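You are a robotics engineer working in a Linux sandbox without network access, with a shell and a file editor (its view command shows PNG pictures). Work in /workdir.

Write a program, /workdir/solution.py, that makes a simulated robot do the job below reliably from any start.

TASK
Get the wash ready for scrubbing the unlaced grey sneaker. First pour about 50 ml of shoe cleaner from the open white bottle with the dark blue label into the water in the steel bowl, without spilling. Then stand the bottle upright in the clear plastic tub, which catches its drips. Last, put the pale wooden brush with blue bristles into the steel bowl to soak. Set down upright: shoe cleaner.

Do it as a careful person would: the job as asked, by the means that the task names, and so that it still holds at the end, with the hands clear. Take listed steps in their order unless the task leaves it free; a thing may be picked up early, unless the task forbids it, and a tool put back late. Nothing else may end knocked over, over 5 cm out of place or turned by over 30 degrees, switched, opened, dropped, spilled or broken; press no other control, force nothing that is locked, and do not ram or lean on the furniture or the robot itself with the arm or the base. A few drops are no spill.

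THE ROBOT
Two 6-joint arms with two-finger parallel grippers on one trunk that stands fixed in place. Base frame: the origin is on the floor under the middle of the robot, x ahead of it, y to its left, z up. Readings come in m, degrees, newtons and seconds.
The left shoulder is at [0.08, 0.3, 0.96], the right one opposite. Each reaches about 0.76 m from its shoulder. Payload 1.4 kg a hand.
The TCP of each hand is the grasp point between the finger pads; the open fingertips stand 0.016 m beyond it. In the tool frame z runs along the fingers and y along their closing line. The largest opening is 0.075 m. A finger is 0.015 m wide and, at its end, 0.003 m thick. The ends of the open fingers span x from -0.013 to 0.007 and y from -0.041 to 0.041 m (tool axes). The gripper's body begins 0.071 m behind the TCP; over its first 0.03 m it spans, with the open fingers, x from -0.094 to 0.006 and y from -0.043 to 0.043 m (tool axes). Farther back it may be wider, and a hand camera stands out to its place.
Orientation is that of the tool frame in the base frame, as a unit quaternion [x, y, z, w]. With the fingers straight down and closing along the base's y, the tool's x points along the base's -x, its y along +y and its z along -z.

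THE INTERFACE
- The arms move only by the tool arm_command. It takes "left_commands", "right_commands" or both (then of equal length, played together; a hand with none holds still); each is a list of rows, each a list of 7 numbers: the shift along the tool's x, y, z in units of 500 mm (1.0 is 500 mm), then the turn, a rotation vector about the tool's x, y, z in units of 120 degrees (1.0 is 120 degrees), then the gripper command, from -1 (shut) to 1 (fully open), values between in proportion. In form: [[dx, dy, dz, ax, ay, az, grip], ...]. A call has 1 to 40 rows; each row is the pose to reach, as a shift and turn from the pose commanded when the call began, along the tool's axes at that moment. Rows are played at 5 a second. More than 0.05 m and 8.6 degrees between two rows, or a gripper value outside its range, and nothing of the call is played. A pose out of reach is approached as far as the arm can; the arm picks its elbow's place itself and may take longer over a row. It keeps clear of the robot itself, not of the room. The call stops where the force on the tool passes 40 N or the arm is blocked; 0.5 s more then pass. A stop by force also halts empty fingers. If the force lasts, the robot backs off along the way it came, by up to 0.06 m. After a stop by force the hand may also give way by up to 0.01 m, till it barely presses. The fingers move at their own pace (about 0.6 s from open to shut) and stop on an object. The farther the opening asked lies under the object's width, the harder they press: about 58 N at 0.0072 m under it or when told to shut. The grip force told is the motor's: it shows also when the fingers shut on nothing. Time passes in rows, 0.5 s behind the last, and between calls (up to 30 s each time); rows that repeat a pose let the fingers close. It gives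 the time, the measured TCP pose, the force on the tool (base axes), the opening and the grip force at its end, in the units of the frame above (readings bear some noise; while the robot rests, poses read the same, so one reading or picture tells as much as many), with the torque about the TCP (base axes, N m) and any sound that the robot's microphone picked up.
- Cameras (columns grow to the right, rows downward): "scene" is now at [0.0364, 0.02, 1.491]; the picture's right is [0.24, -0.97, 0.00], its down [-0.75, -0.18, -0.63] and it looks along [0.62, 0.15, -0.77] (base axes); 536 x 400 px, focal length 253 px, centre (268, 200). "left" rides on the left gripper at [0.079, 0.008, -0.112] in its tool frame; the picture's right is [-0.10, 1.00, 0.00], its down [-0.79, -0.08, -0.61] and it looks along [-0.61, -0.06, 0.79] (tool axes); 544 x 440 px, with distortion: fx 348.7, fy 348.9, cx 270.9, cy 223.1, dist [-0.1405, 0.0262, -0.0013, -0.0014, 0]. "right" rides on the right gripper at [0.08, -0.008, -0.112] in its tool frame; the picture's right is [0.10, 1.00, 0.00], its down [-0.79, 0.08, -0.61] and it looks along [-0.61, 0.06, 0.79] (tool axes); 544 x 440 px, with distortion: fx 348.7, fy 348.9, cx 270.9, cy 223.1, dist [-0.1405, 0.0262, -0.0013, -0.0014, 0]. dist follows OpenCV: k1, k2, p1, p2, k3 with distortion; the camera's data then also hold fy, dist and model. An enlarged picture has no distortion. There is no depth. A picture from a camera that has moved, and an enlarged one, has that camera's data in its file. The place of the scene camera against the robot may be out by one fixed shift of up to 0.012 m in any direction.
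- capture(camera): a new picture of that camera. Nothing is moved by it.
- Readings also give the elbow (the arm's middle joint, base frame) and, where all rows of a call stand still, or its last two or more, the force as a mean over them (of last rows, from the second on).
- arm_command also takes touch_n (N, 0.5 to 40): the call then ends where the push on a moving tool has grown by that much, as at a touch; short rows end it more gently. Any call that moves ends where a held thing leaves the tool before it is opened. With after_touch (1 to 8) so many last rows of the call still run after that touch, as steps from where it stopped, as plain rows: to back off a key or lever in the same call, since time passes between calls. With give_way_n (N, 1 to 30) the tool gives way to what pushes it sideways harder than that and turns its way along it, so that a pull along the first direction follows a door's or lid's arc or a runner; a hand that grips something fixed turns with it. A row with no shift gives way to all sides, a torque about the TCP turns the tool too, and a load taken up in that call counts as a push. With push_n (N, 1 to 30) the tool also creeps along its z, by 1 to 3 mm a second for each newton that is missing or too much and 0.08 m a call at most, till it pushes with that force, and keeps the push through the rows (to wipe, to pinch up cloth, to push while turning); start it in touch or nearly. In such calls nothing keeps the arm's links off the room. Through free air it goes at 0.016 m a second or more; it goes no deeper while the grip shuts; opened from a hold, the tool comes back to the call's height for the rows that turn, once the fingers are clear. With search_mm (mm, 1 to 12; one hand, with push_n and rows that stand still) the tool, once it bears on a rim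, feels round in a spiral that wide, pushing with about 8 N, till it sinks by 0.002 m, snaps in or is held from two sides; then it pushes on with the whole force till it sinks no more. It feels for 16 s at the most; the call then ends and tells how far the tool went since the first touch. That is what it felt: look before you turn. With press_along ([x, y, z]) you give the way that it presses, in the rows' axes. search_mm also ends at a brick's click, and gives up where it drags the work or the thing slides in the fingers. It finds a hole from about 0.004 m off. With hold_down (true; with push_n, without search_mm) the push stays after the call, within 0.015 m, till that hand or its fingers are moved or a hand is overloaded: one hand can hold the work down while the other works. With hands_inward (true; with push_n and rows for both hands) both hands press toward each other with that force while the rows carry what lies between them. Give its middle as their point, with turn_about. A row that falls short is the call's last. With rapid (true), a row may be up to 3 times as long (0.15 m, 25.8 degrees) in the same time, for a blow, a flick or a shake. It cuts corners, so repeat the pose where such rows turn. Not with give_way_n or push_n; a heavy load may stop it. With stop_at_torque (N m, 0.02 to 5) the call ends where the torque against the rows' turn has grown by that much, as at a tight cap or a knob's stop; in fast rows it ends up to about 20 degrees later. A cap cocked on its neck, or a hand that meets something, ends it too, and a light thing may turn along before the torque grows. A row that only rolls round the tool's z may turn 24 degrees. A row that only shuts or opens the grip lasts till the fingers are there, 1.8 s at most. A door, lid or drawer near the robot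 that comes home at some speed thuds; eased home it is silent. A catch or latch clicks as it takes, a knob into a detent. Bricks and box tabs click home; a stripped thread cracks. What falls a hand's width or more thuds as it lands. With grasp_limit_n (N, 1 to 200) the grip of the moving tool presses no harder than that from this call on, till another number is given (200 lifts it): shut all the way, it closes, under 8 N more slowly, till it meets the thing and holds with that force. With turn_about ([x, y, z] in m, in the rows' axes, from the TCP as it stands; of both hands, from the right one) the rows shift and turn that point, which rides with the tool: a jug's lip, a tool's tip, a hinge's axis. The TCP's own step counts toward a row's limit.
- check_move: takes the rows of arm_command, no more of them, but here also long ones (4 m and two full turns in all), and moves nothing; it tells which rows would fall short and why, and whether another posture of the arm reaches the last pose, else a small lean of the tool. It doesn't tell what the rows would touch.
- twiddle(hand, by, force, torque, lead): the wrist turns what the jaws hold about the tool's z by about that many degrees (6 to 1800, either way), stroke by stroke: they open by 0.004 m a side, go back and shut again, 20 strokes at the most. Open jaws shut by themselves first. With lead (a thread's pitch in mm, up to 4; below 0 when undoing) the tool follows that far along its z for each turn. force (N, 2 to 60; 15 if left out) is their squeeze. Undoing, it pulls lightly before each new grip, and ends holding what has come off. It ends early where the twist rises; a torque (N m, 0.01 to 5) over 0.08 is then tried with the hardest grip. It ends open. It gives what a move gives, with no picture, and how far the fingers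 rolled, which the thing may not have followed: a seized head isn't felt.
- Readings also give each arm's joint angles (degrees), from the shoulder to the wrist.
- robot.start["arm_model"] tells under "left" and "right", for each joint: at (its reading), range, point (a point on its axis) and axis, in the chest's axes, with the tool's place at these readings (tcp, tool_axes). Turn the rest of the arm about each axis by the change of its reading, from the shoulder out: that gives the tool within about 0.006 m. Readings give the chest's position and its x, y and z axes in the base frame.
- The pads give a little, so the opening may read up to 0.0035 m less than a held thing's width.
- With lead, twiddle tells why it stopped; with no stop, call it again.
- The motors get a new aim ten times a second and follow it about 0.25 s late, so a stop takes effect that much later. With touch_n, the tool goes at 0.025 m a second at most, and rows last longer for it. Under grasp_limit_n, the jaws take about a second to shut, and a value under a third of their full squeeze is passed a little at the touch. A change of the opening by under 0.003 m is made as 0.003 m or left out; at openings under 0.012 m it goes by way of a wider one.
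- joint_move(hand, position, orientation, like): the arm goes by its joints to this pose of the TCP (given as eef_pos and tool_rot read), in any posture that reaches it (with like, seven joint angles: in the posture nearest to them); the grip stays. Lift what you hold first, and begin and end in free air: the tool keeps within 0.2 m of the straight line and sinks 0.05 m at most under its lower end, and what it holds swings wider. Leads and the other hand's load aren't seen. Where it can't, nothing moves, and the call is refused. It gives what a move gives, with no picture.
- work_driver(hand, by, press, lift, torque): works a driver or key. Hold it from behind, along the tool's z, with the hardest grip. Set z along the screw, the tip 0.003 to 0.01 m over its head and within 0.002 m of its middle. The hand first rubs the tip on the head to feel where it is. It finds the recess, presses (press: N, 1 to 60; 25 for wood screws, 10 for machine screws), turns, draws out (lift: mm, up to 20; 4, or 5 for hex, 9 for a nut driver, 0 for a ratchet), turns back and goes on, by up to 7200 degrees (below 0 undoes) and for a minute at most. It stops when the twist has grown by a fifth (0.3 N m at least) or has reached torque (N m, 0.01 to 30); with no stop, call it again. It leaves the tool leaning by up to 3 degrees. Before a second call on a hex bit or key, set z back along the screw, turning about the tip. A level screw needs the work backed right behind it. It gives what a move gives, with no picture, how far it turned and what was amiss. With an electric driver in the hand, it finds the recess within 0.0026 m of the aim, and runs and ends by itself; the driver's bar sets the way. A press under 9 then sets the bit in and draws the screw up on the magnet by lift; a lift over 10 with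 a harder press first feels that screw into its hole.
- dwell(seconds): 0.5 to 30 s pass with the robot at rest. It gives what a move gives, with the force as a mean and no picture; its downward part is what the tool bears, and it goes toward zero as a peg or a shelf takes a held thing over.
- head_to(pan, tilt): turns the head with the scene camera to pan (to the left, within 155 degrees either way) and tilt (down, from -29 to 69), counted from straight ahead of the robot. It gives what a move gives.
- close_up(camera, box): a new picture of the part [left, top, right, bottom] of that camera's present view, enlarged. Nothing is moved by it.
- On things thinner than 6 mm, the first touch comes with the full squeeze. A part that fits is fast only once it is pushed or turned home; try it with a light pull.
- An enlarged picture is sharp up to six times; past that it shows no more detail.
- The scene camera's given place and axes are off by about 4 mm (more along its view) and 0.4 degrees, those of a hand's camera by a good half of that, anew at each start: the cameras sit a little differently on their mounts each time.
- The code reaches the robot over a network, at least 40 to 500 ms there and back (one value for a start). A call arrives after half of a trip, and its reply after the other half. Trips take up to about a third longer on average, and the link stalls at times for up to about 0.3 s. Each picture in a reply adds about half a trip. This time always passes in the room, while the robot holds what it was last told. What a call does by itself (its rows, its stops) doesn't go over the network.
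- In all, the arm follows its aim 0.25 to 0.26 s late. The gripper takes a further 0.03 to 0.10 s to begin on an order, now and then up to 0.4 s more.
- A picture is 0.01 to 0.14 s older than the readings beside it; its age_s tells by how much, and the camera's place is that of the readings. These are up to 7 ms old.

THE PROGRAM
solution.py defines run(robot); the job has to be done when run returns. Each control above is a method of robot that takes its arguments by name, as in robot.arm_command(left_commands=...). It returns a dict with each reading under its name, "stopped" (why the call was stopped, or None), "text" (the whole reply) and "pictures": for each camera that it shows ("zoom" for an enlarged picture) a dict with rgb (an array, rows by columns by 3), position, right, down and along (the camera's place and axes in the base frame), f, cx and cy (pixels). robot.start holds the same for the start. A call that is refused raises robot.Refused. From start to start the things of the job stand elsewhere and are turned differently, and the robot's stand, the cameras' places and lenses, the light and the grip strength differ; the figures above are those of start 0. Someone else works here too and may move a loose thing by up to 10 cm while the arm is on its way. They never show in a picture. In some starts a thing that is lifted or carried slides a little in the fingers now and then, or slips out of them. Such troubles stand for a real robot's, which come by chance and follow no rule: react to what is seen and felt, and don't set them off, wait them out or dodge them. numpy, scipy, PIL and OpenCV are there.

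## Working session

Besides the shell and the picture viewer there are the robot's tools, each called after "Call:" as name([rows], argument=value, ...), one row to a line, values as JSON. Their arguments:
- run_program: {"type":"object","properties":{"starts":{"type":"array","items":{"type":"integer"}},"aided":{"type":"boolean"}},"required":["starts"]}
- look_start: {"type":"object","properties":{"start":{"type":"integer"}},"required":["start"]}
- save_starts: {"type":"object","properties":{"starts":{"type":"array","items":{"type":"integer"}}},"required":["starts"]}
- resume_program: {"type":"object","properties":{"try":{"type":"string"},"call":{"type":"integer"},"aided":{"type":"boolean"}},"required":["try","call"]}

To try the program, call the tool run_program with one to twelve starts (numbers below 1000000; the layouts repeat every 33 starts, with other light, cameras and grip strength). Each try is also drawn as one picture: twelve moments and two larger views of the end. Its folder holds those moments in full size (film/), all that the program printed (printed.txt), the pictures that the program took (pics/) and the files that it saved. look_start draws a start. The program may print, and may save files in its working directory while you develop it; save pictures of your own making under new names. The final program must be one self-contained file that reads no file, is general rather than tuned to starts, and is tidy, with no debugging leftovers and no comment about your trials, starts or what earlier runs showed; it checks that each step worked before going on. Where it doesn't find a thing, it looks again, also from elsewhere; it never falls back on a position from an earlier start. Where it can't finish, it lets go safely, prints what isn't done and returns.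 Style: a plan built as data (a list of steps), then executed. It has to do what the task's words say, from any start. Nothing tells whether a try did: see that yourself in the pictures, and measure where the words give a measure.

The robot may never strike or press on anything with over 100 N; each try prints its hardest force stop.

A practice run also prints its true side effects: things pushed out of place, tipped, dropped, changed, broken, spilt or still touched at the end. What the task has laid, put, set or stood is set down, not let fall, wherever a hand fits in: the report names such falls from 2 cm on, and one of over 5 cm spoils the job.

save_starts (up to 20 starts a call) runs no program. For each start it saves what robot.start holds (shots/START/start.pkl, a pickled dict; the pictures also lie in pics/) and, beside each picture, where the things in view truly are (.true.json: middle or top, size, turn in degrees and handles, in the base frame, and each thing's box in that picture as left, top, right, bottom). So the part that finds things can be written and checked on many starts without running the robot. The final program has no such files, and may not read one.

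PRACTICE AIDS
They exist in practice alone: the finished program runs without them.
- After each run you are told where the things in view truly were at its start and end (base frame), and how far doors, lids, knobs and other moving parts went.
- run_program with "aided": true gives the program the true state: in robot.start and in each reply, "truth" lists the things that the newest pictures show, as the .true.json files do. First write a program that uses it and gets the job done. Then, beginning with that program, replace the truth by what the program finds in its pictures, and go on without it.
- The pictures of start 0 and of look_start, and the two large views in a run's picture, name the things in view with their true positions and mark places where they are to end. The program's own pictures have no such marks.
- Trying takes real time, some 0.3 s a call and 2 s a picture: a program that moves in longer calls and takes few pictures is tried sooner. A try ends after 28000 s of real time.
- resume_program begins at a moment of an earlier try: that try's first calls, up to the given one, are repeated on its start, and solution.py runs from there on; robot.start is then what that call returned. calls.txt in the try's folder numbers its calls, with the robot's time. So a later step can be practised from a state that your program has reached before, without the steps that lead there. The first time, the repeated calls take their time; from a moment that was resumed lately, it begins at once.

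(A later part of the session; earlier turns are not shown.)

```bash
cd /workdir && wc -l src/*.py && cat src/f_job.py
```

```text
   88 src/a_geom.py
  399 src/b_vision.py
  283 src/c_arm.py
  156 src/d_eyes.py
  219 src/e_plan.py
  350 src/f_job.py
 1495 total


# ---------------------------------------------------------------- the job

Step = namedtuple("Step", "goal action arguments back")    # back: how many steps to go back after trouble
MOST_TROUBLES = 12
EMPTYING = 16.0    # ml that leave the bottle for each degree that its tilt of first flow grows
FLOW = 6.0         # ml that one dip pours for each degree beyond that tilt


class Job:
    def __init__(self, robot):
        self.link = Link(robot)
        self.left, self.right = self.arms = Arm(self.link, "left"), Arm(self.link, "right")
        self.bottle, self.bowl, self.tub, self.brush = self.things = Bottle(), Bowl(), Tub(), Brush()
        self.eyes = Eyes(self.link, self.arms, self.things)
        self.shifting = self.soaking = False
        self.water_before, self.poured = None, 0.0

    def plan(self):
        return [
            Step("find the things", self.look_round, (), 0),
            Step("measure the right arm against them", self.measure, (self.right,), 0),
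            Step("measure the left arm against them", self.measure, (self.left,), 0),
            Step("bring the bottle within reach", self.shift,
                 (self.bottle, self.pouring_grasp, self.neck_grasp, self.right, 0.68), 0),
            Step("take the bottle", self.take, (self.bottle, self.pouring_grasp), 1),
            Step("pour 50 ml of cleaner into the bowl", self.pour, (50.0,), 2),
            Step("hold the bottle so that it reaches the tub", self.grip_for_tub, (), 0),
            Step("stand the bottle in the tub", self.stand_in_tub, (), 1),
            Step("bring the brush within reach", self.shift,
                 (self.brush, self.soaking_grasp, self.any_brush_grasp, self.left, 0.48), 0),
            Step("take the brush", self.take, (self.brush, self.soaking_grasp), 1),
            Step("put the brush into the bowl", self.soak, (), 2),
        ]

    # helpers

    def others(self, *apart_from):
        return [thing for thing in self.eyes.standing if thing not in apart_from]

    def carrier(self, thing):
        return next((arm for arm in self.arms if arm.hold and arm.hold.thing is thing), None)

    def in_tub(self):
        out = box_distance(self.bottle.foot - self.tub.foot, self.tub.yaw, self.tub.length, self.tub.width)
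        return not self.carrier(self.bottle) and out < -0.035

    def pouring_grasp(self, bottle):
        return body_grasp(self.right, bottle, self.others(self.bottle))

    def neck_grasp(self, bottle):
        return neck_grasp(self.arms, bottle, self.others(self.bottle))

    def standing_grasp(self, bottle):
        return neck_grasp(self.arms, bottle, self.others(self.bottle), self.tub)

    def soaking_grasp(self, brush):
        return brush_grasp(self.arms, brush, self.others(self.brush), self.bowl)

    def any_brush_grasp(self, brush):
        return brush_grasp(self.arms, brush, self.others(self.brush))

    def expect_unmoved(self):
        for thing in self.eyes.survey(self.others()):
            raise Trouble(f"the {thing.name} has been moved")

    def expect_sighted(self, arm, thing):
        if not self.eyes.sight(arm, thing):
            raise Trouble(f"the {thing.name} is not where it was")

    def expect_held(self, arm):
        if not arm.gripping:
            raise Trouble(f"the {arm.hold.thing.name} has slipped from the fingers")

    def park(self, arm):
        """Take an empty hand out from among the things and out of the scene camera's view of them."""
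        side = np.sign(arm.base[1])
        goal = arm.base + 0.275 * heading(23.0 * side) + 0.97 * UP, tool_axes(23.0 * side, 88.0)
        if np.linalg.norm(goal[0] - arm.pose[0]) > 0.04:
            if arm.among_things:
                arm.among_things = False
                arm.move(*way_out(arm, arm.pose), speed=0.08)
            arm.travel(goal, self.others())
        if arm.grip < 1.0:
            arm.set_opening(WIDEST)

    def overlook(self, arm, towards):
        """Hold an empty hand where its camera shows the table in a direction."""
        reach = np.clip(apart(towards, arm.base) - 0.16, 0.3, 0.56)
        bearing = arm.bearing(towards)
        arm.travel((arm.base + reach * heading(bearing) + (TABLE + 0.22) * UP, tool_axes(bearing, 55.0)), self.others())

    def carry(self, arm, goal):
        poses = carrying_poses(arm, goal, self.others())
        if poses is None:
            raise Trouble(f"there is no way for the {arm.hold.thing.name}")
        arm.move(*poses[1:])
        self.expect_held(arm)

    def bring(self, arm, target, choose_poses):
        """Carry a held thing to the first of some poses at a target, look again there, and choose them anew."""
        def measured_poses():
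            self.eyes.sight_held(arm)
            self.eyes.watch(arm)
            poses = choose_poses(arm, arm.hold, target, self.others())
            if poses is None:
                self.put_aside(arm)
                raise Trouble(f"the hand cannot reach the {target.name} with that grip")
            return poses

        self.carry(arm, measured_poses()[0])
        self.expect_unmoved()
        return measured_poses()

    def set_down(self, arm, over, pose):
        """Lower a held thing, let it take its own weight, let go, and back away."""
        thing = arm.hold.thing
        arm.settle(*over, within=0.003)
        arm.move(pose, speed=0.05, free=False)
        if arm.pose[0][2] > pose[0][2] + 0.02:
            arm.move(over, speed=0.05, free=False)
            raise Trouble(f"something is in the way of the {thing.name}")
        arm.unload(*raised(arm, pose, -0.004))
        self.leave(arm)
        arm.set_opening(WIDEST)
        self.park(arm)

    def put_aside(self, arm):
        """Stand a held thing on the nearest free place."""
        thing, (foot, _) = arm.hold.thing, arm.held_pose(arm.joints)
        for place in sorted(free_places(self.eyes.bare, thing, self.others()), key=lambda place: apart(place, foot)):
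            poses = set_down_poses(arm, arm.hold, place, self.others(), over=0.025)
            if poses:
                self.carry(arm, poses[0])
                self.set_down(arm, *poses)
                return
        raise Trouble(f"there is no free place for the {thing.name}")

    def leave(self, arm):
        """Note that a held thing is now under the hand."""
        thing, (foot, rot) = arm.hold.thing, arm.held_pose(arm.joints)
        thing.foot, thing.yaw, thing.measured = at_height(foot, TABLE), azimuth(rot[:, 0]), False
        arm.hold, arm.among_things = None, True
        arm.expect_load(0.0)

    # steps

    def look_round(self):
        """Find every thing that is in no hand; what is missing is looked for again from elsewhere."""
        def loose():
            return [thing for thing in self.things if not self.carrier(thing) and not (thing is self.brush and self.soaking)]

        def missing():
            return [thing for thing in loose() if thing.foot is None]

        for arm in self.arms:
            if not arm.hold:
                self.park(arm)
        if self.eyes.view is None:
            self.eyes.face(3.0)
            self.eyes.calibrate(self.bowl)
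        self.eyes.survey(loose())
        if self.poured and self.brush in loose() and self.bowl.foot is not None:
            if self.brush.foot is None or apart(self.brush.foot, self.bowl.foot) < self.bowl.radius:
                self.soaking = self.brush.floats_in(self.bowl, self.eyes.close_look(self.bowl, self.bowl.foot))
        for arm, aside in product(self.arms, (0.0, -0.2, 0.2)):
            if missing() and not arm.hold:
                self.overlook(arm, WORK_AREA + [0.1, aside, 0.0])
                picture = self.eyes.through_hand(arm)
                self.park(arm)
                for thing in missing():
                    self.eyes.locate(thing, picture)
        for thing in missing():
            raise Trouble(f"the {thing.name} is not to be seen")

    def measure(self, arm):
        self.overlook(arm, self.bottle.foot)
        self.expect_sighted(arm, self.bottle)
        self.park(arm)

    def shift(self, thing, working_grasp, first_grasp, worker, reach):
        """If no grasp fit for the work reaches a thing, first move it to a free place nearer the working arm."""
        if not self.carrier(thing):
            self.shifting = working_grasp(thing) is None
        if not self.shifting:
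            return
        self.take(thing, first_grasp)
        arm, moved = self.carrier(thing), copy(thing)
        places = free_places(self.eyes.bare, thing, self.others())
        for place in sorted(places, key=lambda place: apart(place, thing.foot) + 3.0 * max(0.0, apart(place, worker.base) - reach))[:80]:
            poses = set_down_poses(arm, arm.hold, place, self.others(), over=0.025)
            if poses:
                moved.foot, moved.yaw = place, azimuth(poses[1][1] @ arm.hold.rot[:, 0])
                if working_grasp(moved):
                    break
        else:
            raise Trouble(f"there is no free place for the {thing.name}")
        self.carry(arm, poses[0])
        self.set_down(arm, *poses)
        self.shifting = False
        self.look_round()

    def take(self, thing, find_grasp):
        """Come in to a grasp in stages, looking at each, then shut the fingers and lift a little."""
        if self.carrier(thing):
            return
        grasp = find_grasp(thing)
        if grasp is None:
            raise Trouble(f"no grasp reaches the {thing.name}")
        arm = grasp.arm
        near, far = way_out(arm, grasp_pose(grasp, thing))
        arm.travel(far, self.others())
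        self.expect_unmoved()
        thing.failed_grasps.append(grasp)
        arm.among_things = True
        arm.move(near)
        self.expect_sighted(arm, thing)
        arm.settle(*way_out(arm, grasp_pose(grasp, thing))[0], within=0.004)
        arm.move(grasp_pose(grasp, thing), speed=0.04)
        self.eyes.sight(arm, thing)
        arm.settle(*grasp_pose(grasp, thing), within=0.004)
        if apart(arm.pose[0], thing.foot) > grasp.short or abs((arm.pose[0] - thing.foot - grasp.point)[2]) > 0.008:
            raise Trouble(f"the fingers do not get round the {thing.name}")
        arm.set_opening(0.0)
        if abs(arm.read("width") - grasp.width) > 0.008:
            raise Trouble(f"the fingers have missed the {thing.name}")
        thing.failed_grasps.clear()
        arm.hold, arm.among_things = hold_at(arm.pose, thing, arm.read("width")), False
        arm.expect_load(thing.weight, 0.3 * thing.weight)
        arm.move(lifted(arm, arm.pose, 0.025), speed=0.06)
        self.expect_held(arm)

    def pour(self, amount):
        if self.poured > amount - 4.0:
            return
        arm = self.right
        upright, halfway, leaning = self.bring(arm, self.bowl, pouring_poses)
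        arm.move(halfway, leaning)
        arm.settle(*leaning, within=0.006)
        command = arm.command
        try:
            self.dose(arm, command, amount)
        finally:
            if arm.gripping and not arm.adrift:
                arm.send(np.linspace(arm.command, command, 10)[1:])
                arm.move(halfway, upright)

    def calm_water(self, known):
        """Millilitres in the bowl. Stirred water reads high, so a changed reading has to hold for a while."""
        level, last = self.eyes.water(self.bowl), known
        for count in range(6):
            if None not in (level, last) and abs(level - last) < 2.0:
                return level
            self.link.call("dwell", seconds=2.0)
            level, last = self.eyes.water(self.bowl), level if count else None
        raise Trouble("the water's level cannot be read")

    def dose(self, arm, leaning, amount):
        """Pour in short dips of the wrist, each as much deeper as the rise of the water calls for."""
        if self.water_before is None:
            self.water_before = self.calm_water(None)
        top, earlier = FIRST_ROLL + 10.0, self.poured
        while self.poured < amount - 3.0:
            if top > LAST_ROLL:
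                raise Trouble("no more cleaner comes out")
            dip = top - FIRST_ROLL + np.array([-8, -7, -5, -3, -1, 0, 0, 0, 0, -2, -5] + [-8] * 9)
            arm.send(leaning - np.radians(dip)[:, None] * ROLL)
            self.expect_held(arm)
            dose = self.calm_water(self.water_before + self.poured) - self.water_before - self.poured
            self.poured += dose
            print("dip", round(top, 1), round(self.poured, 1))
            missing = amount - self.poured
            wanted = missing / max(1.0, np.ceil(missing / 14.0))
            if self.poured - earlier < 2.5:
                top += min(4.0, missing / FLOW)
            else:
                top += dose / EMPTYING + (wanted - dose) / FLOW

    def grip_for_tub(self):
        if not self.in_tub():
            self.take(self.bottle, self.standing_grasp)

    def stand_in_tub(self):
        arm = self.carrier(self.bottle)
        if arm:
            self.set_down(arm, *self.bring(arm, self.tub, tub_poses))
            self.look_round()
        if not self.in_tub():
            raise Trouble("the bottle does not stand in the tub")

    def soak(self):
        arm = self.carrier(self.brush)
        over, afloat = self.bring(arm, self.bowl, soaking_poses)
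        arm.settle(*over, within=0.005)
        arm.move(afloat, speed=0.06, free=False)
        self.leave(arm)
        arm.set_opening(WIDEST)
        arm.move(over, speed=0.05)
        arm.among_things = False
        self.look_round()
        if not self.soaking:
            raise Trouble("the brush is not in the bowl")

    # trouble

    def steady(self):
        """Take command of stopped arms again, and open the hands that hold nothing."""
        for arm in self.arms:
            if arm.hold and not arm.gripping:
                self.leave(arm)
            if arm.adrift:
                arm.resume()
            if not arm.hold and arm.grip < 1.0:
                arm.set_opening(WIDEST)

    def let_go(self):
        """Stand whatever is still held on a free place, and take the hands away."""
        self.steady()
        for arm in self.arms:
            if arm.gripping:
                self.put_aside(arm)
            else:
                self.park(arm)


def run(robot):
    job = Job(robot)
    plan, index, troubles, shaken = job.plan(), 0, 0, False
    while not job.soaking and troubles < MOST_TROUBLES:
        step = plan[index]
        try:
            if shaken:
                job.steady()
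                job.look_round()
                index, shaken = index - step.back, False
            else:
                step.action(*step.arguments)
                index += 1
        except Trouble as trouble:
            print(f"Trouble while trying to {step.goal}: {trouble}.")
            troubles, shaken = troubles + 1, True
    if job.soaking:
        print(f"Done: about {job.poured:.0f} ml poured, the bottle is in the tub, the brush is in the bowl.")
        return
    try:
        job.let_go()
    except Trouble as trouble:
        print(f"Trouble while letting go: {trouble}.")
    print("Not done: " + "; ".join(step.goal for step in plan[index:]) + ".")
```

```bash
cd /workdir && cat src/a_geom.py src/c_arm.py; ls /tmp/ed.py; cat /tmp/ed.py; cat dev/sum.sh
```

```text
"""Pour shoe cleaner into the bowl, stand the bottle in the tub, and put the brush in to soak."""
from collections import namedtuple
from copy import copy
from itertools import product

import cv2
import numpy as np
from scipy.spatial.transform import Rotation

UP = np.array([0.0, 0.0, 1.0])


class Trouble(Exception):
    """A step could not be carried out."""


# ---------------------------------------------------------------- geometry

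def turn(vector):
    """Rotation matrix of a rotation vector (radians)."""
    return cv2.Rodrigues(np.asarray(vector, float))[0]


def turn_between(start, end):
    """Rotation vector, in base axes, that takes one orientation to another."""
    return Rotation.from_matrix(end @ start.T).as_rotvec()


def yawed(degrees):
    return turn(np.radians(degrees) * UP)


def unit(vector):
    return vector / np.maximum(np.linalg.norm(vector, axis=-1, keepdims=True), 1e-12)


def heading(degrees):
    """Level unit vector(s) at an azimuth."""
    angle = np.radians(degrees)
    return np.stack([np.cos(angle), np.sin(angle), 0.0 * angle], -1)


def azimuth(vector):
    return np.degrees(np.arctan2(vector[1], vector[0]))


def at_height(point, z):
    return np.array([point[0], point[1], z])


def apart(one, other):
    """Level distance between two points."""
    return float(np.hypot(one[0] - other[0], one[1] - other[1]))


def tool_axes(towards, pitch, lean=0.0):
    """Fingers pointing to an azimuth and pitched down, then leant about that azimuth."""
    across = heading(towards + 90.0)
    along = heading(towards) * np.cos(np.radians(pitch)) - UP * np.sin(np.radians(pitch))
    return turn(np.radians(lean) * heading(towards)) @ np.c_[np.cross(across, along), across, along]


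def eased(count):
    """Fractions of a way, starting and ending gently."""
    return (1.0 - np.cos(np.pi * np.arange(1, count + 1) / count)) / 2.0


def solid(out, above):
    """Distance from a prism, given the distances beyond its side and its top; below 0 inside."""
    return np.hypot(np.maximum(out, 0.0), np.maximum(above, 0.0)) + np.minimum(np.maximum(out, above), 0.0)


def box_distance(points, yaw, length, width):
    """Level distance of points from a rectangle about the origin; below 0 inside."""
    along, across = (np.abs(points[..., :2] @ heading(yaw + angle)[:2]) for angle in (0.0, 90.0))
    return solid(along - length / 2, across - width / 2)


def placed_balls(balls, origin, rot):
    """Balls (x, y, z, radius) taken from their own frame to the one it is placed in."""
    return np.c_[balls[:, :3] @ rot.T + origin, balls[:, 3]]


def in_sight(eye, points, balls):
    """Which points no ball hides from the eye."""
    rays, centres = points - eye, balls[:, :3] - eye
    nearest = np.clip(rays @ centres.T / (rays ** 2).sum(1)[:, None], 0.0, 1.0)
    return (np.linalg.norm(nearest[..., None] * rays[:, None] - centres, axis=-1) > balls[:, 3]).all(1)


# ---------------------------------------------------------------- the arms

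JOINTS = [0, 1, 3, 4, 5, 6]
SHOULDER, ELBOW, ROLL = np.eye(6)[[1, 2, 5]]
BEND = np.array([0.0, -0.5, 1.0, -0.5, 0.0, 0.0])                    # draws the hand in, keeping its height and pitch
ROLL_AXIS = np.array([-0.044, 0.0, 0.0])
MOTOR_GIVE = 1.0 / np.array([80.0, 80.0, 80.0, 10.0, 10.0, 10.0])    # rad per N m
LINK_GIVE = np.array([0.002, 0.002, 0.002, 0.008, 0.008, 0.008])     # rad per N m
FRICTION = np.radians([0.2, 0.75, 0.55, 0.6, 0.15, 0.15])            # half dead band
OFFSET_DOUBT = np.r_[np.radians([1.0, 1.5, 1.0, 1.3, 1.6, 2.2]), 0.008, 0.008, 0.004]
OFFSET_DRIFT = np.r_[np.radians([0.12, 0.15, 0.15, 0.3, 0.3, 0.3]), 0.0005, 0.0005, 0.0005]
STRAIGHTEST_ELBOW = np.radians(33.0)                                 # any straighter, and the hand strays from its readings
TIGHTEST_ELBOW = np.radians(140.0)                                   # any tighter, and the wrist nears the trunk
WIDEST = 0.075

# The hand as balls (x, y, z, radius) in tool axes; a finger's y counts from its pad.
FINGER = np.array([[0.0, 0.002, 0.008, 0.009], [-0.006, 0.003, -0.008, 0.012], [-0.01, 0.006, -0.027, 0.016],
                   [0.0, 0.011, -0.052, 0.015], [-0.028, 0.011, -0.05, 0.015], [-0.054, 0.011, -0.058, 0.014],
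                   [-0.078, 0.011, -0.064, 0.014]])
PALM = np.array([[x, y, -0.088, 0.021] for x, y in product((-0.012, -0.044, -0.076), (-0.027, 0.0, 0.027))]
                + [[-0.044, 0.0, -0.115, 0.04], [-0.044, 0.0, -0.15, 0.038]])
CAMERA = np.array([[0.02, 0.0, -0.115, 0.01], [0.038, 0.0, -0.117, 0.01], [0.056, 0.0, -0.119, 0.01],
                   [0.088, 0.0, -0.122, 0.022]])

Hold = namedtuple("Hold", "thing foot rot width")    # a thing's pose in tool axes, and the fingers' opening


class Link:
    """The robot's controls, with the newest readings kept."""

    def __init__(self, robot):
        self.robot = robot
        self.readings = robot.start

    def call(self, control, **arguments):
        try:
            reply = getattr(self.robot, control)(**arguments)
        except self.robot.Refused as refusal:
            raise Trouble(f"{control} was refused: {refusal}") from refusal
        if "time" in reply:
            self.readings = reply
        return reply


class Arm:
    """One soft arm.

    Three sets of joint angles are told apart: those commanded, those the motors read
    (behind the command by friction and load), and those of the links (off the readings by
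    flex and by offsets that the hand's camera measures). Poses given and returned are the links'.
    """

    def __init__(self, link, side):
        self.link, self.side = link, side
        start = link.robot.start
        model, chest = start["arm_model"][side], np.array(start["chest position"])
        self.home = np.radians(model["at"])[JOINTS]
        self.limits = np.radians(model["range"])[JOINTS] + np.radians([3.0, -3.0])
        self.limits[2] = STRAIGHTEST_ELBOW, TIGHTEST_ELBOW
        self.pivots = np.array(model["point"])[JOINTS] + chest
        self.axes = unit(np.array(model["axis"])[JOINTS])
        self.home_tcp = np.array(model["tcp"]) + chest
        self.home_rot = Rotation.from_matrix(np.array(model["tool_axes"]).T).as_matrix()
        self.base = at_height(self.pivots[0], 0.0)
        self.command, self.grip, self.hold = self.home.copy(), 1.0, None
        self.adrift = self.among_things = False
        self.offsets = np.zeros(9)    # of each joint, then of the base against the scene camera
        self.offset_doubt = np.diag(OFFSET_DOUBT ** 2)
        self.lag = np.r_[0.0, FRICTION, np.zeros(6)]    # load in N, each joint's friction, each joint's bias
        self.lag_doubt = np.diag(np.r_[0.0, 0.25 * FRICTION, 0.5 * FRICTION] ** 2)

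    # readings

    def read(self, name):
        return self.link.readings[f"{self.side}_{name}"]

    @property
    def motors(self):
        return np.radians(self.read("joint angles"))[JOINTS]

    @property
    def joints(self):
        return self.motors + self.offsets[:6] + LINK_GIVE * self.lag[0] * self.levers(self.motors)

    @property
    def pose(self):
        return self.chain(self.joints)[:2]

    @property
    def gripping(self):
        return self.hold is not None and self.read("width") > self.hold.width - 0.012

    # shape

    def chain(self, joints):
        """TCP, tool axes, joint points and joint axes at these angles."""
        rot, shift = np.eye(3), self.offsets[6:]
        pivots, axes = np.empty((6, 3)), np.empty((6, 3))
        for i in range(6):
            pivots[i], axes[i] = rot @ self.pivots[i] + shift, rot @ self.axes[i]
            rot = rot @ turn(self.axes[i] * (joints[i] - self.home[i]))
            shift = pivots[i] - rot @ self.pivots[i]
        return rot @ self.home_tcp + shift, rot @ self.home_rot, pivots, axes

    def solve(self, tcp, rot, joints=None):
        """Link angles for a pose, near the given ones; None if out of reach."""
        joints, worst = self.home if joints is None else joints, np.inf
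        for count in range(30):
            now, now_rot, pivots, axes = self.chain(joints)
            miss = np.r_[tcp - now, 0.3 * cv2.Rodrigues(rot @ now_rot.T)[0].ravel()]
            if np.linalg.norm(miss) < 1e-4:
                return joints
            if count > 6 and np.linalg.norm(miss) > 0.97 * worst:
                break
            worst = np.linalg.norm(miss)
            jacobian = np.vstack([np.cross(axes, now - pivots).T, 0.3 * axes.T])
            step = jacobian.T @ np.linalg.solve(jacobian @ jacobian.T + 1e-6 * np.eye(6), miss)
            joints = np.clip(joints + step * min(1.0, 0.5 / np.abs(step).max()), *self.limits.T)
        return None

    def allowed(self, joints):
        """The nearest angles within the limits."""
        return np.clip(joints + BEND * max(0.0, STRAIGHTEST_ELBOW - joints @ ELBOW), *self.limits.T)

    def bearing(self, point):
        """Azimuth of a point from this arm's base."""
        return azimuth(point - self.base)

    def balls(self, joints, opening=WIDEST, camera=True):
        """The hand and forearm as balls in the base frame."""
        tcp, rot, pivots, _ = self.chain(joints)
        finger = FINGER + [0.0, opening / 2, 0.0, 0.0]
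        hand = np.vstack([finger, finger * [1, -1, 1, 1], PALM] + [CAMERA] * camera)
        links = np.vstack([np.linspace(pivots[2], pivots[3], 6), pivots[4]])
        return np.vstack([placed_balls(hand, tcp, rot), np.c_[links, np.full(7, 0.05)]])

    def held_pose(self, joints, hold=None):
        """Foot and axes of a held thing."""
        hold, (tcp, rot) = hold or self.hold, self.chain(joints)[:2]
        return tcp + rot @ hold.foot, rot @ hold.rot

    def clearance(self, path, things, hold=None, opening=WIDEST):
        """The least gap along a path between the arm, with what it holds, and the things or the table."""
        balls = np.vstack([self.balls(joints, hold.width if hold else opening) for joints in path])
        gap = (balls[:, 2] - balls[:, 3]).min() - TABLE
        if hold:
            balls = np.vstack([balls] + [placed_balls(hold.thing.balls, *self.held_pose(j, hold)) for j in path])
        return min([gap] + [(thing.distance(balls[:, :3]) - balls[:, 3]).min() for thing in things])

    def path_through(self, poses, joints=None, step=0.015):
        """Link angles along straight lines through poses, from the first of them; None if out of reach."""
        path = [self.solve(*poses[0], joints)]
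        for (begin, begin_rot), (end, end_rot) in zip(poses, poses[1:]):
            spin = turn_between(begin_rot, end_rot)
            for part in eased(int(1.3 * max(np.linalg.norm(end - begin), 0.25 * np.linalg.norm(spin)) / step) + 2):
                if path[-1] is None:
                    return None
                path.append(self.solve(begin + (end - begin) * part, turn(spin * part) @ begin_rot, path[-1]))
        return None if path[-1] is None else path

    # the motors' lag

    def levers(self, joints):
        """Torque on each joint of one newton of load."""
        if self.hold is None:
            return np.zeros(6)
        tcp, rot, pivots, axes = self.chain(joints)
        centre = tcp + rot @ (self.hold.foot + self.hold.rot @ self.hold.thing.centre)
        return (np.cross(centre - pivots, -UP) * axes).sum(1)

    def expect_load(self, weight, doubt=0.0):
        self.lag[0] = weight
        self.lag_doubt[0, :] = self.lag_doubt[:, 0] = 0.0
        self.lag_doubt[0, 0] = doubt ** 2

    def lag_terms(self, motors, ways):
        return np.c_[MOTOR_GIVE * self.levers(motors), -np.diag(ways), np.eye(6)]

    def resting(self, motors):
        """The command that bears the load at these angles and strains against nothing else."""
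        return motors - self.lag_terms(motors, np.zeros(6)) @ self.lag

    def learn_lag(self, terms, seen):
        """Kalman update of the lag from the joints that have just moved."""
        moved = np.diag(terms[:, 1:7]) != 0
        terms, seen = terms[moved], seen[moved]
        self.lag_doubt[7:, 7:] += np.diag((0.15 * FRICTION) ** 2)
        loose = 0.005 * BEND[moved] / np.sin(max(0.1, self.motors @ ELBOW - 0.24))    # a pose fixes a straight arm's bend poorly
        noise = np.diag((0.12 * FRICTION[moved] + 0.001) ** 2) + np.outer(loose, loose)
        gain = self.lag_doubt @ terms.T @ np.linalg.inv(terms @ self.lag_doubt @ terms.T + noise)
        self.lag += gain @ (seen - terms @ self.lag)
        self.lag_doubt -= gain @ terms @ self.lag_doubt

    # moving

    def send(self, commands):
        """Play commanded joint angles as rows."""
        steps, last = [], self.command
        for command in commands:
            (a, rot_a), (b, rot_b) = self.chain(last)[:2], self.chain(command)[:2]
            parts = 1 + int(max(np.linalg.norm(b - a) / 0.046, np.linalg.norm(turn_between(rot_a, rot_b)) / 0.14))
            steps += [last + (command - last) * (k + 1) / parts for k in range(parts)]
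            last = command
        for chunk in np.array_split(np.array(steps), (len(steps) + 39) // 40):
            origin, frame = self.chain(self.command)[:2]
            rows = []
            for command in chunk:
                tcp, rot = self.chain(command)[:2]
                rows.append([*map(float, frame.T @ (tcp - origin) / 0.5),
                             *map(float, frame.T @ turn_between(frame, rot) / np.radians(120.0)), self.grip])
            self.adrift = True
            stopped = self.link.call("arm_command", **{f"{self.side}_commands": rows})["stopped"]
            if stopped:
                raise Trouble(f"the {self.side} arm was stopped: {stopped}")
            self.command, self.adrift = chunk[-1], False

    def follow(self, path, free=True):
        """Go through link angles, leading each motor by its expected lag.

        The last row drops the lead for friction, so that the joints rest without strain.
        Only a move through free air teaches anything about the lag.
        """
        commands, ways, turning = [], np.zeros(6), self.motors
        for joints in path:
            motors = joints - self.offsets[:6] - LINK_GIVE * self.lag[0] * self.levers(joints)
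            going = np.abs(motors - turning) > 0.001
            ways = np.where(going, np.sign(motors - turning), ways)
            turning = np.where(going, motors, turning)
            terms = self.lag_terms(motors, ways)
            commands.append(motors - terms @ self.lag)
        self.send(commands + [commands[-1]] * 2 + [self.resting(motors)])
        if np.linalg.norm(self.chain(self.motors)[0] - self.chain(motors)[0]) > 0.035:
            self.adrift = True
            raise Trouble(f"the {self.side} arm does not follow")
        if free:
            self.learn_lag(terms, self.motors - commands[-1])

    def reaching(self, *poses, step=0.015):
        """Link angles from here along straight lines through poses."""
        joints = self.allowed(self.joints)
        path = self.path_through([self.chain(joints)[:2], *poses], joints, step)
        if path is None:
            raise Trouble(f"the {self.side} arm cannot reach there")
        return path[1:]

    def move(self, *poses, speed=0.12, free=True):
        self.follow(self.reaching(*poses, step=speed / 5.0), free)

    def settle(self, tcp, rot, within, speed=0.06):
        """Go to a pose, and correct while the hand has come to rest too far from it."""
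        for _ in range(3):
            if np.linalg.norm(self.pose[0] - tcp) > within:
                self.move((tcp, rot), speed=speed)

    def travel(self, pose, things):
        """Swing the empty hand to a pose, raising the shoulder as far as the things in between need."""
        start, goal = self.joints, self.solve(*pose)
        if goal is None:
            raise Trouble(f"the {self.side} arm cannot reach there")
        parts = eased(int(np.abs(goal - start).max() / 0.075) + 4)
        paths = [[start + (goal - start) * part - SHOULDER * lift * np.sin(np.pi * part) for part in parts]
                 for lift in np.radians([0.0, 6.0, 12.0, 20.0, 30.0])]
        self.follow(max(paths, key=lambda path: min(self.clearance(path, things), 0.05)))

    def resume(self):
        """After a stop the commanded pose is unknown; an absolute move on the spot fixes it."""
        self.command = self.allowed(self.resting(self.motors))
        tcp, rot = self.chain(self.command)[:2]
        self.link.call("joint_move", hand=self.side, position=list(map(float, tcp - self.offsets[6:])),
                       orientation=list(map(float, Rotation.from_matrix(rot).as_quat())), like=self.read("joint angles"))
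        self.adrift = False

    def set_opening(self, opening):
        self.grip = float(2.0 * opening / WIDEST - 1.0)
        self.send([self.command] * 5)

    def unload(self, tcp, rot):
        """Head for a pose while ceasing to bear the load, which so sinks onto what is under it."""
        motors = self.reaching((tcp, rot))[-1] - self.offsets[:6]
        self.expect_load(0.0)
        self.send([*np.linspace(self.command, self.resting(motors), 9)[1:], self.resting(motors)])
/tmp/ed.py
def sub(path, old, new):
    s=open(path).read(); assert s.count(old)==1,(path,s.count(old),old[:60]); open(path,'w').write(s.replace(old,new))
def between(path, a, b, new):
    s=open(path).read(); assert s.count(a)==1,(path,s.count(a),a); i=s.index(a); j=len(s) if b is None else s.index(b,i+1); open(path,'w').write(s[:i]+new+s[j:])
A,B,C,D,E,F=['/workdir/src/'+n for n in('a_geom.py','b_vision.py','c_arm.py','d_eyes.py','e_plan.py','f_job.py')]
for d in runs/$1_*; do echo "== $d"; grep -E "Trouble|Done|Not done|TRUTH" $d/notes.txt | cut -c1-170 | sed 's/stopped in row.*held thing left.*/SLIP/' | head -${2:-14}; echo "   dips $(grep ' dip ' $d/notes.txt | sed 's/.*dip //' | awk '$2>2.4||$1>86' | tr '\n' ';')"; done
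```

```bash
cd /workdir && cat src/d_eyes.py src/e_plan.py
```

```text
# ---------------------------------------------------------------- seeing

WORK_AREA, WORK_SPAN = np.array([0.57, -0.02, TABLE + 0.05]), 0.74


class Eyes:
    """Keeps the places of the things, and the arms' offsets, in step with the cameras."""

    def __init__(self, link, arms, things):
        self.link, self.arms, self.things = link, arms, things
        self.view, self.raised = None, 0.0
        self.bare = np.zeros(GRID.shape[:2], bool)

    @property
    def standing(self):
        """The things that have been found and are in no hand."""
        held = [arm.hold.thing for arm in self.arms if arm.hold]
        return [thing for thing in self.things if thing.foot is not None and thing not in held]

    def screens(self, thing, looking=None):
        """Balls for all that may hide a thing."""
        margin = [0.0, 0.0, 0.0, 0.0 if looking else 0.003]
        balls = [arm.balls(arm.joints, arm.read("width"), arm is not looking) + margin for arm in self.arms]
        balls += [placed_balls(arm.hold.thing.balls, *arm.held_pose(arm.joints))
                  for arm in self.arms if arm.hold and arm.hold.thing is not thing]
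        balls += [placed_balls(other.balls, other.foot, yawed(other.yaw)) for other in self.standing if other is not thing]
        return np.vstack(balls)

    # the scene camera

    def face(self, pan):
        self.link.call("head_to", pan=pan, tilt=50.0)
        self.view = Picture(self.link.call("capture", camera="scene")["pictures"]["scene"], np.zeros(3))

    def zoom(self, centre, span):
        """An enlarged picture, span metres high, round a point."""
        centre, size = centre - self.raised * UP, np.array(self.view.shades.shape[1::-1], float)
        half = size / 2 * min(1.0, self.view.focal[1] * span / ((centre - self.view.eye) @ self.view.axes[2]) / size[1])
        middle = np.clip(self.view.project(centre), half, size - half)
        reply = self.link.call("close_up", camera="scene", box=list(map(float, [*(middle - half), *(middle + half)])))
        return Picture(reply["pictures"]["zoom"], self.raised * UP)

    def close_look(self, thing, foot):
        return self.zoom(foot + thing.height / 2 * UP, thing.span)

    def calibrate(self, ruler):
        """Correct the scene camera's height from how large a thing of known size looks."""
        for foot, yaw in ruler.candidates(self.zoom(WORK_AREA, WORK_SPAN)):
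            found = ruler.fit(self.close_look(ruler, foot), foot, yaw, self.screens(ruler), height_doubt=0.02)
            if found:
                self.raised += TABLE - found.foot[2]
                return

    def locate(self, thing, picture):
        """Search a picture for a thing, and measure the likely places in close-ups."""
        for foot, yaw in thing.candidates(picture):
            found = thing.identify(self.close_look(thing, foot), foot, yaw, self.screens(thing))
            if found:
                thing.foot, thing.yaw, thing.measured = at_height(found.foot, TABLE), found.yaw, True
                return True
        return False

    def survey(self, things):
        """Look whether things are still where they were, and find those that are not; returns the latter.

        A thing that should show but does not is left without a place.
        """
        wide, changed = self.zoom(WORK_AREA, WORK_SPAN), []
        pale, blue, light = from_above(wide, 0.0)
        self.bare |= (np.abs(pale) < 0.13) & (np.abs(blue) < 0.15) & (np.abs(light) < 0.6) & wide.shows(wide.project(GRID))
        for thing in things:
            foot, yaw, screens = thing.foot, thing.yaw, self.screens(thing)
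            found = foot is not None and thing.measured and thing.fit(wide, foot, yaw, screens, search=16)
            if found and apart(found.foot, foot) < 0.007 and abs(found.yaw - yaw) < 6.0:
                continue
            if not self.locate(thing, wide) and foot is not None and thing.edges(wide.eye, foot, yawed(yaw), screens)[2] > 0.7:
                thing.foot = None
            if foot is None or thing.foot is None or apart(thing.foot, foot) > 0.012:
                changed.append(thing)
        return changed

    def water(self, bowl):
        """Millilitres in the bowl, or None if they cannot be read where the bowl should be."""
        picture, screens = self.zoom(bowl.foot + 0.06 * UP, 0.21), self.screens(bowl)
        found = bowl.fit(picture, bowl.foot, 0.0, screens, height_doubt=0.02)
        return bowl.water(picture, found.foot, screens) if found and apart(found.foot, bowl.foot) < 0.015 else None

    def watch(self, arm):
        """Correct the arm's offsets from where the thing in its hand is seen, if it is."""
        joints, thing = arm.joints, arm.hold.thing
        foot, rot = arm.held_pose(joints)
        picture = self.close_look(thing, foot)
        edges, mixes, shown = thing.edges(picture.eye, foot, rot, self.screens(thing))

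        def placed(x):
            new_foot, new_rot = arm.held_pose(joints + x[:6])
            return edges @ rot @ new_rot.T + new_foot + x[6:]

        if shown > 0.3:
            doubt = arm.offset_doubt + np.diag((0.3 * OFFSET_DOUBT) ** 2)
            fit = fit_edges(picture, placed, mixes, doubt, 30, (12, 8, 5, 3, 3))
            if fit.fits.mean() > 0.5:
                arm.offsets, arm.offset_doubt = arm.offsets + fit.x, fit.doubt

    # the hands' cameras

    def through_hand(self, arm):
        tcp, rot = arm.pose
        rot = rot @ Rotation.from_quat(arm.read("tool_rot")).as_matrix().T
        return Picture(self.link.call("capture", camera=arm.side)["pictures"][arm.side], tcp - rot @ arm.read("eef_pos"), rot)

    def sight(self, arm, target):
        """Correct the arm's offsets and the target's place from its camera; False if the target is not there."""
        picture, things, joints, (seen_from, seen_rot) = self.through_hand(arm), self.standing, arm.joints, arm.pose
        parts = [thing.edges(picture.eye, thing.foot, yawed(thing.yaw), self.screens(thing, arm)) for thing in things]
        edges, mixes = np.vstack([part[0] for part in parts]), np.vstack([part[1] for part in parts])
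        owner = np.repeat(np.arange(len(things)), [len(part[0]) for part in parts])
        points, swing = edges + np.array([thing.foot for thing in things])[owner, None], np.cross(UP, edges)
        own = owner == things.index(target)

        def placed(x):
            tcp, rot = arm.chain(joints + x[:6])[:2]
            slack = x[9:].reshape(-1, 4)[owner, None]
            return (points + slack[..., :3] + slack[..., 3:] * swing - tcp - x[6:9]) @ rot @ seen_rot.T + seen_from

        for drift in (OFFSET_DRIFT, 0.6 * OFFSET_DOUBT):
            doubt = np.diag(np.r_[drift, [0.002, 0.002, 0.001, 0.015] * len(things)] ** 2)
            doubt[:9, :9] += arm.offset_doubt
            x, known, seen, fits = fit_edges(picture, placed, mixes, doubt, 60, (16, 12, 8, 5, 3, 3), restarts=7)
            if fits[own].sum() >= max(20, 0.4 * target.crisp * seen[own].sum()) and x @ np.linalg.solve(doubt, x) < 35.0:
                break
        else:
            return False
        arm.offsets, arm.offset_doubt = arm.offsets + x[:9], known[:9, :9]
        slack = x[9:].reshape(-1, 4)[things.index(target)]
        target.foot, target.yaw = target.foot + slack[:3], target.yaw + np.degrees(slack[3])
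        return True

    def sight_held(self, arm):
        """Measure how a held thing lies between the pads: as it did, or else slid and pivoted."""
        picture, hold, (tcp, rot) = self.through_hand(arm), arm.hold, arm.pose
        foot, held_rot = arm.held_pose(arm.joints)
        edges, mixes, _ = hold.thing.edges(picture.eye, foot, held_rot, self.screens(hold.thing, arm))
        points = (edges + foot - tcp) @ rot

        def placed(x):
            return (points @ turn(x[3:]).T + x[:3]) @ rot.T + tcp

        still = fit_edges(picture, placed, mixes, np.diag([0.002, 0.001, 0.002, 0.01, 0.012, 0.01]) ** 2, 10, (8, 5, 3, 3))
        slid = fit_edges(picture, placed, mixes, np.diag([0.008, 0.002, 0.005, 0.02, 0.1, 0.02]) ** 2,
                         60, (16, 12, 8, 5, 3, 3), restarts=7)
        x, _, seen, fits = slid if slid.fits.sum() > 1.3 * still.fits.sum() else still
        if fits.sum() > max(15, 0.4 * seen.sum()):
            arm.hold = hold._replace(foot=turn(x[3:]) @ hold.foot + x[:3], rot=turn(x[3:]) @ hold.rot)


# ---------------------------------------------------------------- choosing poses

# point: the TCP from the thing's foot, in base axes; short: how far the TCP may end from the thing's middle
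Grasp = namedtuple("Grasp", "arm point rot width short")
ROOMY, TIGHT = 0.02, 0.004             # gaps to other things: ample, and the least allowed
FIRST_ROLL, LAST_ROLL = 45.0, 112.0    # degrees of wrist roll between which the pour takes place


def choose(options, gap_of, least=TIGHT):
    """Of (cost, option) pairs the one with most room for its cost, or None; costs count as lost gap."""
    best, best_score = None, -np.inf
    for cost, option in sorted(options, key=lambda pair: pair[0]):
        if ROOMY - cost <= best_score:
            break
        gap = gap_of(option)
        if gap >= least and min(gap, ROOMY) - cost > best_score:
            best, best_score = option, min(gap, ROOMY) - cost
    return best


def choose_grasp(options, gap_of, thing):
    """As choose, but shunning the ways in which the hand has failed to come in to the thing."""
    def failures(grasp):
        return sum(failed.arm is grasp.arm and np.linalg.norm(turn_between(failed.rot, grasp.rot)) < 0.25
                   for failed in thing.failed_grasps)

    return choose([(cost + 0.004 * failures(grasp) ** 2, grasp) for cost, grasp in options], gap_of)


def gap_along(arm, poses, things, hold=None, opening=WIDEST):
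    """The least gap on straight lines through poses; minus infinity if they are out of reach."""
    path = arm.path_through(poses, step=0.04)
    return -np.inf if path is None else arm.clearance(path, things, hold, opening)


def raised(arm, pose, by, spare=0.0):
    """A pose higher up, drawn in toward the arm's base as far as is needed for so much bend to spare at the elbow."""
    def drawn_in(distance):
        return pose[0] + by * UP - distance * heading(arm.bearing(pose[0])), pose[1]

    def reached(distance):
        joints = arm.solve(*drawn_in(distance))
        return joints is not None and joints @ ELBOW > STRAIGHTEST_ELBOW + np.radians(spare)

    short, enough = 0.0, 0.0 if reached(0.0) else 0.1
    while enough - short > 0.001:
        middle = (short + enough) / 2
        short, enough = (short, middle) if reached(middle) else (middle, enough)
    return drawn_in(enough)


def lifted(arm, pose, by):
    """A pose higher up, and not at full stretch, where the arm follows poorly."""
    return raised(arm, pose, by, spare=3.0)


def way_out(arm, pose):
    """From a grasp, the poses that take the open fingers off the thing and then well clear of it."""
    near, far = ((pose[0] - back * pose[1][:, 2], pose[1]) for back in (0.07, 0.12))
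    return [lifted(arm, near, 0.0), lifted(arm, far, 0.05)]


def grasp_pose(grasp, thing):
    """The pose of a grasp, or as near to it as the arm reaches."""
    return raised(grasp.arm, (thing.foot + grasp.point, grasp.rot), 0.0)


def hold_at(pose, thing, width):
    """How a thing lies in a hand that shuts on it at this pose: as it stands, but centred between the pads."""
    tcp, rot = pose
    yaw = azimuth(np.cross(rot[:, 1], UP))
    if len(thing.yaws) > 1:
        yaw += (thing.yaw - yaw + 90.0) % 180.0 - 90.0
    aside = (at_height(thing.foot, tcp[2]) - tcp) @ rot[:, 1]
    return Hold(thing, (thing.foot - tcp) @ rot - [0.0, aside, 0.0], rot.T @ yawed(yaw), width)


def grasp_gap(grasp, thing, others, fully=True):
    """Room for the open hand to come in to a grasp; unless it is to be reached fully, it may fall short."""
    if fully and grasp.arm.solve(thing.foot + grasp.point, grasp.rot) is None:
        return -np.inf
    pose = grasp_pose(grasp, thing)
    if apart(pose[0], thing.foot) > grasp.short:
        return -np.inf
    return gap_along(grasp.arm, [pose, *way_out(grasp.arm, pose)], others)


def standing_pose(arm, hold, foot, swing, tip=0.0):
    """The hand's pose that has a held thing at a place, the fingers swung from the arm's bearing.

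    The thing is upright, or tipped by some degrees toward the arm, which then reaches farther.
    """
    rot = yawed(arm.bearing(foot) + swing) @ turn([0.0, -np.radians(tip), 0.0]) @ hold.rot.T
    return foot + 0.03 * np.radians(tip) * UP - rot @ hold.foot, rot


def set_down_poses(arm, hold, foot, others, over, tips=(0,)):
    """Poses so high over a place and on it, for standing a held thing there and backing away; or None."""
    def gap(pose):
        if arm.solve(pose[0] + over * UP, pose[1]) is None:
            return -np.inf
        return min(gap_along(arm, [pose, raised(arm, pose, over)], others, hold),
                   gap_along(arm, [pose, *way_out(arm, pose)], others))

    pose = choose([(2e-4 * abs(swing) + 0.002 * tip, standing_pose(arm, hold, foot, swing, tip))
                   for swing, tip in product((0, -10, 10, -20, 20, -35, 35), tips)], gap)
    return pose and [raised(arm, pose, over), pose]


def tub_poses(arm, hold, tub, others):
    """Poses over the tub and in it, for standing the held bottle there; or None."""
    others = [thing for thing in others if thing is not tub]
    return set_down_poses(arm, hold, tub.foot + 0.003 * UP, others, over=0.06, tips=(0, 2, 4, 6))


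def body_grasp(arm, bottle, others):
    """A side grasp for pouring, low enough in pitch for the stream to miss the fingers; or None."""
    grips = [(22.0, 0.108, 0.0), (17.0, 0.114, 0.003), (12.0, 0.12, 0.007)]
    options = [(cost + 2e-4 * abs(swing), Grasp(arm, height * UP, tool_axes(arm.bearing(bottle.foot) + swing, pitch), 0.061, 0.01))
               for (pitch, height, cost), swing in product(grips, (0, -10, 10, -20, 20, -30, 30))]
    return choose_grasp(options, lambda grasp: grasp_gap(grasp, bottle, others), bottle)


def neck_grasp(arms, bottle, others, tub=None):
    """A grasp of the neck, which reaches farther and keeps the hand above the other things; or None.

    Given a tub, it is one from which that hand can stand the bottle there.
    """
    def gap(grasp):
        hold = hold_at(grasp_pose(grasp, bottle), bottle, grasp.width)
        suits = tub is None or tub_poses(grasp.arm, hold, tub, others)
        return grasp_gap(grasp, bottle, others, fully=False) if suits else -np.inf

    options = []
    for arm, pitch, swing in product(arms, (28, 20, 16, 13, 11, 9, 7, 4, 0, -5), (0, -15, 15)):
        rot = tool_axes(arm.bearing(bottle.foot) + swing, pitch)
        grasp = Grasp(arm, 0.18 * UP + 0.004 * at_height(rot[:, 2], 0.0), rot, 0.025, 0.022)
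        short = apart(grasp_pose(grasp, bottle)[0], bottle.foot + grasp.point)
        options.append((2e-4 * (28 - pitch + abs(swing)) + 0.8 * short + 60.0 * short ** 2, grasp))
    return choose_grasp(options, gap, bottle)


def brush_grasp(arms, brush, others, bowl=None):
    """A grasp across the brush's block; given a bowl, one from which that hand has room to lay it in. Or None."""
    def gap(grasp):
        room = grasp_gap(grasp, brush, others)
        if bowl is None or room < TIGHT:
            return room
        poses = soaking_poses(grasp.arm, hold_at(grasp_pose(grasp, brush), brush, grasp.width), bowl, others)
        room_in_bowl = gap_along(grasp.arm, poses, others) if poses else 0.0
        return min(room, room_in_bowl) if room_in_bowl > 3 * TIGHT else -np.inf

    options, point = [], (0.028 if brush.roll else 0.036) * UP
    for arm, end, pitch, lean, skew in product(arms, (0, 180), range(90, 30, -10), (0, -10, 10, -20, 20), (0, -12, 12)):
        rot = tool_axes(brush.yaw + end + skew, pitch, lean)
        cost = 5e-5 * abs(pitch - 70) + 3e-4 * abs(lean) + 4e-4 * abs(skew) + 0.025 * apart(arm.base, (bowl or brush).foot)
        options.append((cost, Grasp(arm, point, rot, brush.width, 0.015)))
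    return choose_grasp(options, gap, brush)


def carrying_poses(arm, goal, others):
    """The way for a held thing to a pose, no higher than the things in between need; or None."""
    now = raised(arm, arm.pose, 0.0)
    above_goal = now[0][2] - goal[0][2]
    options = [(0.08 * by, [now, lifted(arm, now, by), raised(arm, goal, max(0.0, above_goal + by)), goal])
               for by in (0.0, 0.02, 0.04, 0.065, 0.09)]
    return choose(options, lambda poses: gap_along(arm, poses, others, arm.hold), least=-0.01)


def free_places(bare, thing, others):
    """Places on bare table with room for a thing."""
    room = cv2.distanceTransform(cv2.medianBlur(np.uint8(bare), 3), cv2.DIST_L2, 5) * CELL
    reach = (np.linalg.norm(thing.balls[:, :2], axis=1) + thing.balls[:, 3]).max()
    places = GRID[::5, ::5][room[::5, ::5] > reach + 0.008]
    for other in others:
        places = places[other.distance(places + 0.7 * other.height * UP) > reach + 0.03]
    return places


def rolled(pose, degrees):
    """A pose after rolling the wrist alone, to the left."""
    rot = pose[1] @ yawed(-degrees)
    return pose[0] + pose[1] @ ROLL_AXIS - rot @ ROLL_AXIS, rot


def pouring_poses(arm, hold, bowl, others):
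    """The way from upright beside the bowl to where rolling the wrist alone pours into it; or None."""
    def gap(poses):
        rolls = np.linspace(0.0, LAST_ROLL - FIRST_ROLL, 4)[1:]
        return gap_along(arm, poses + [rolled(poses[-1], roll) for roll in rolls], others, hold)

    mouth = hold.foot + hold.thing.height * hold.rot[:, 2]
    options = []
    for swing, short, higher in product((0, -10, 10, -20, 20), (0.0, 0.015, 0.03), (0.0, 0.01, 0.022)):
        towards = arm.bearing(bowl.foot) + swing
        rot, left = tool_axes(towards, 0.0, -90.0), heading(towards + 90.0)
        aim = bowl.foot + (0.175 + higher) * UP - 0.018 * left - short * heading(towards)
        leaning = rolled((aim - rot @ mouth, rot), FIRST_ROLL - 90.0)
        upright = lifted(arm, standing_pose(arm, hold, at_height(aim - 0.11 * left, TABLE), 0.0), 0.11)
        options.append((2e-4 * abs(swing) + 0.3 * short + 0.6 * higher, [upright, lifted(arm, leaning, 0.025), leaning]))
    return choose(options, gap)


def soaking_poses(arm, hold, bowl, others):
    """Poses over the bowl and in it, with the held brush just afloat and as level as the reach allows; or None."""
    def gap(pose):
        return -np.inf if arm.solve(*pose) is None else gap_along(arm, [pose, raised(arm, pose, 0.1)], others)

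    bearing, options = arm.bearing(bowl.foot), []
    for steeper, short, swing in product((0, 10, -10, 20, -20), (0.0, 0.008), (0, -25, 25)):
        lie = yawed(bearing + swing) @ turn([0.0, np.radians(steeper), 0.0])
        middle = bowl.foot + (bowl.level + 0.008 + 0.03 * abs(lie[2, 0])) * UP - short * heading(bearing)
        foot = middle - hold.thing.height / 2 * lie[:, 2]
        rot = lie @ hold.rot.T
        options.append((1e-4 * abs(swing) + 3e-4 * abs(steeper) + 0.4 * short, (foot - rot @ hold.foot, rot)))
    pose = choose(options, gap)
    return pose and [raised(arm, pose, 0.1), pose]
```

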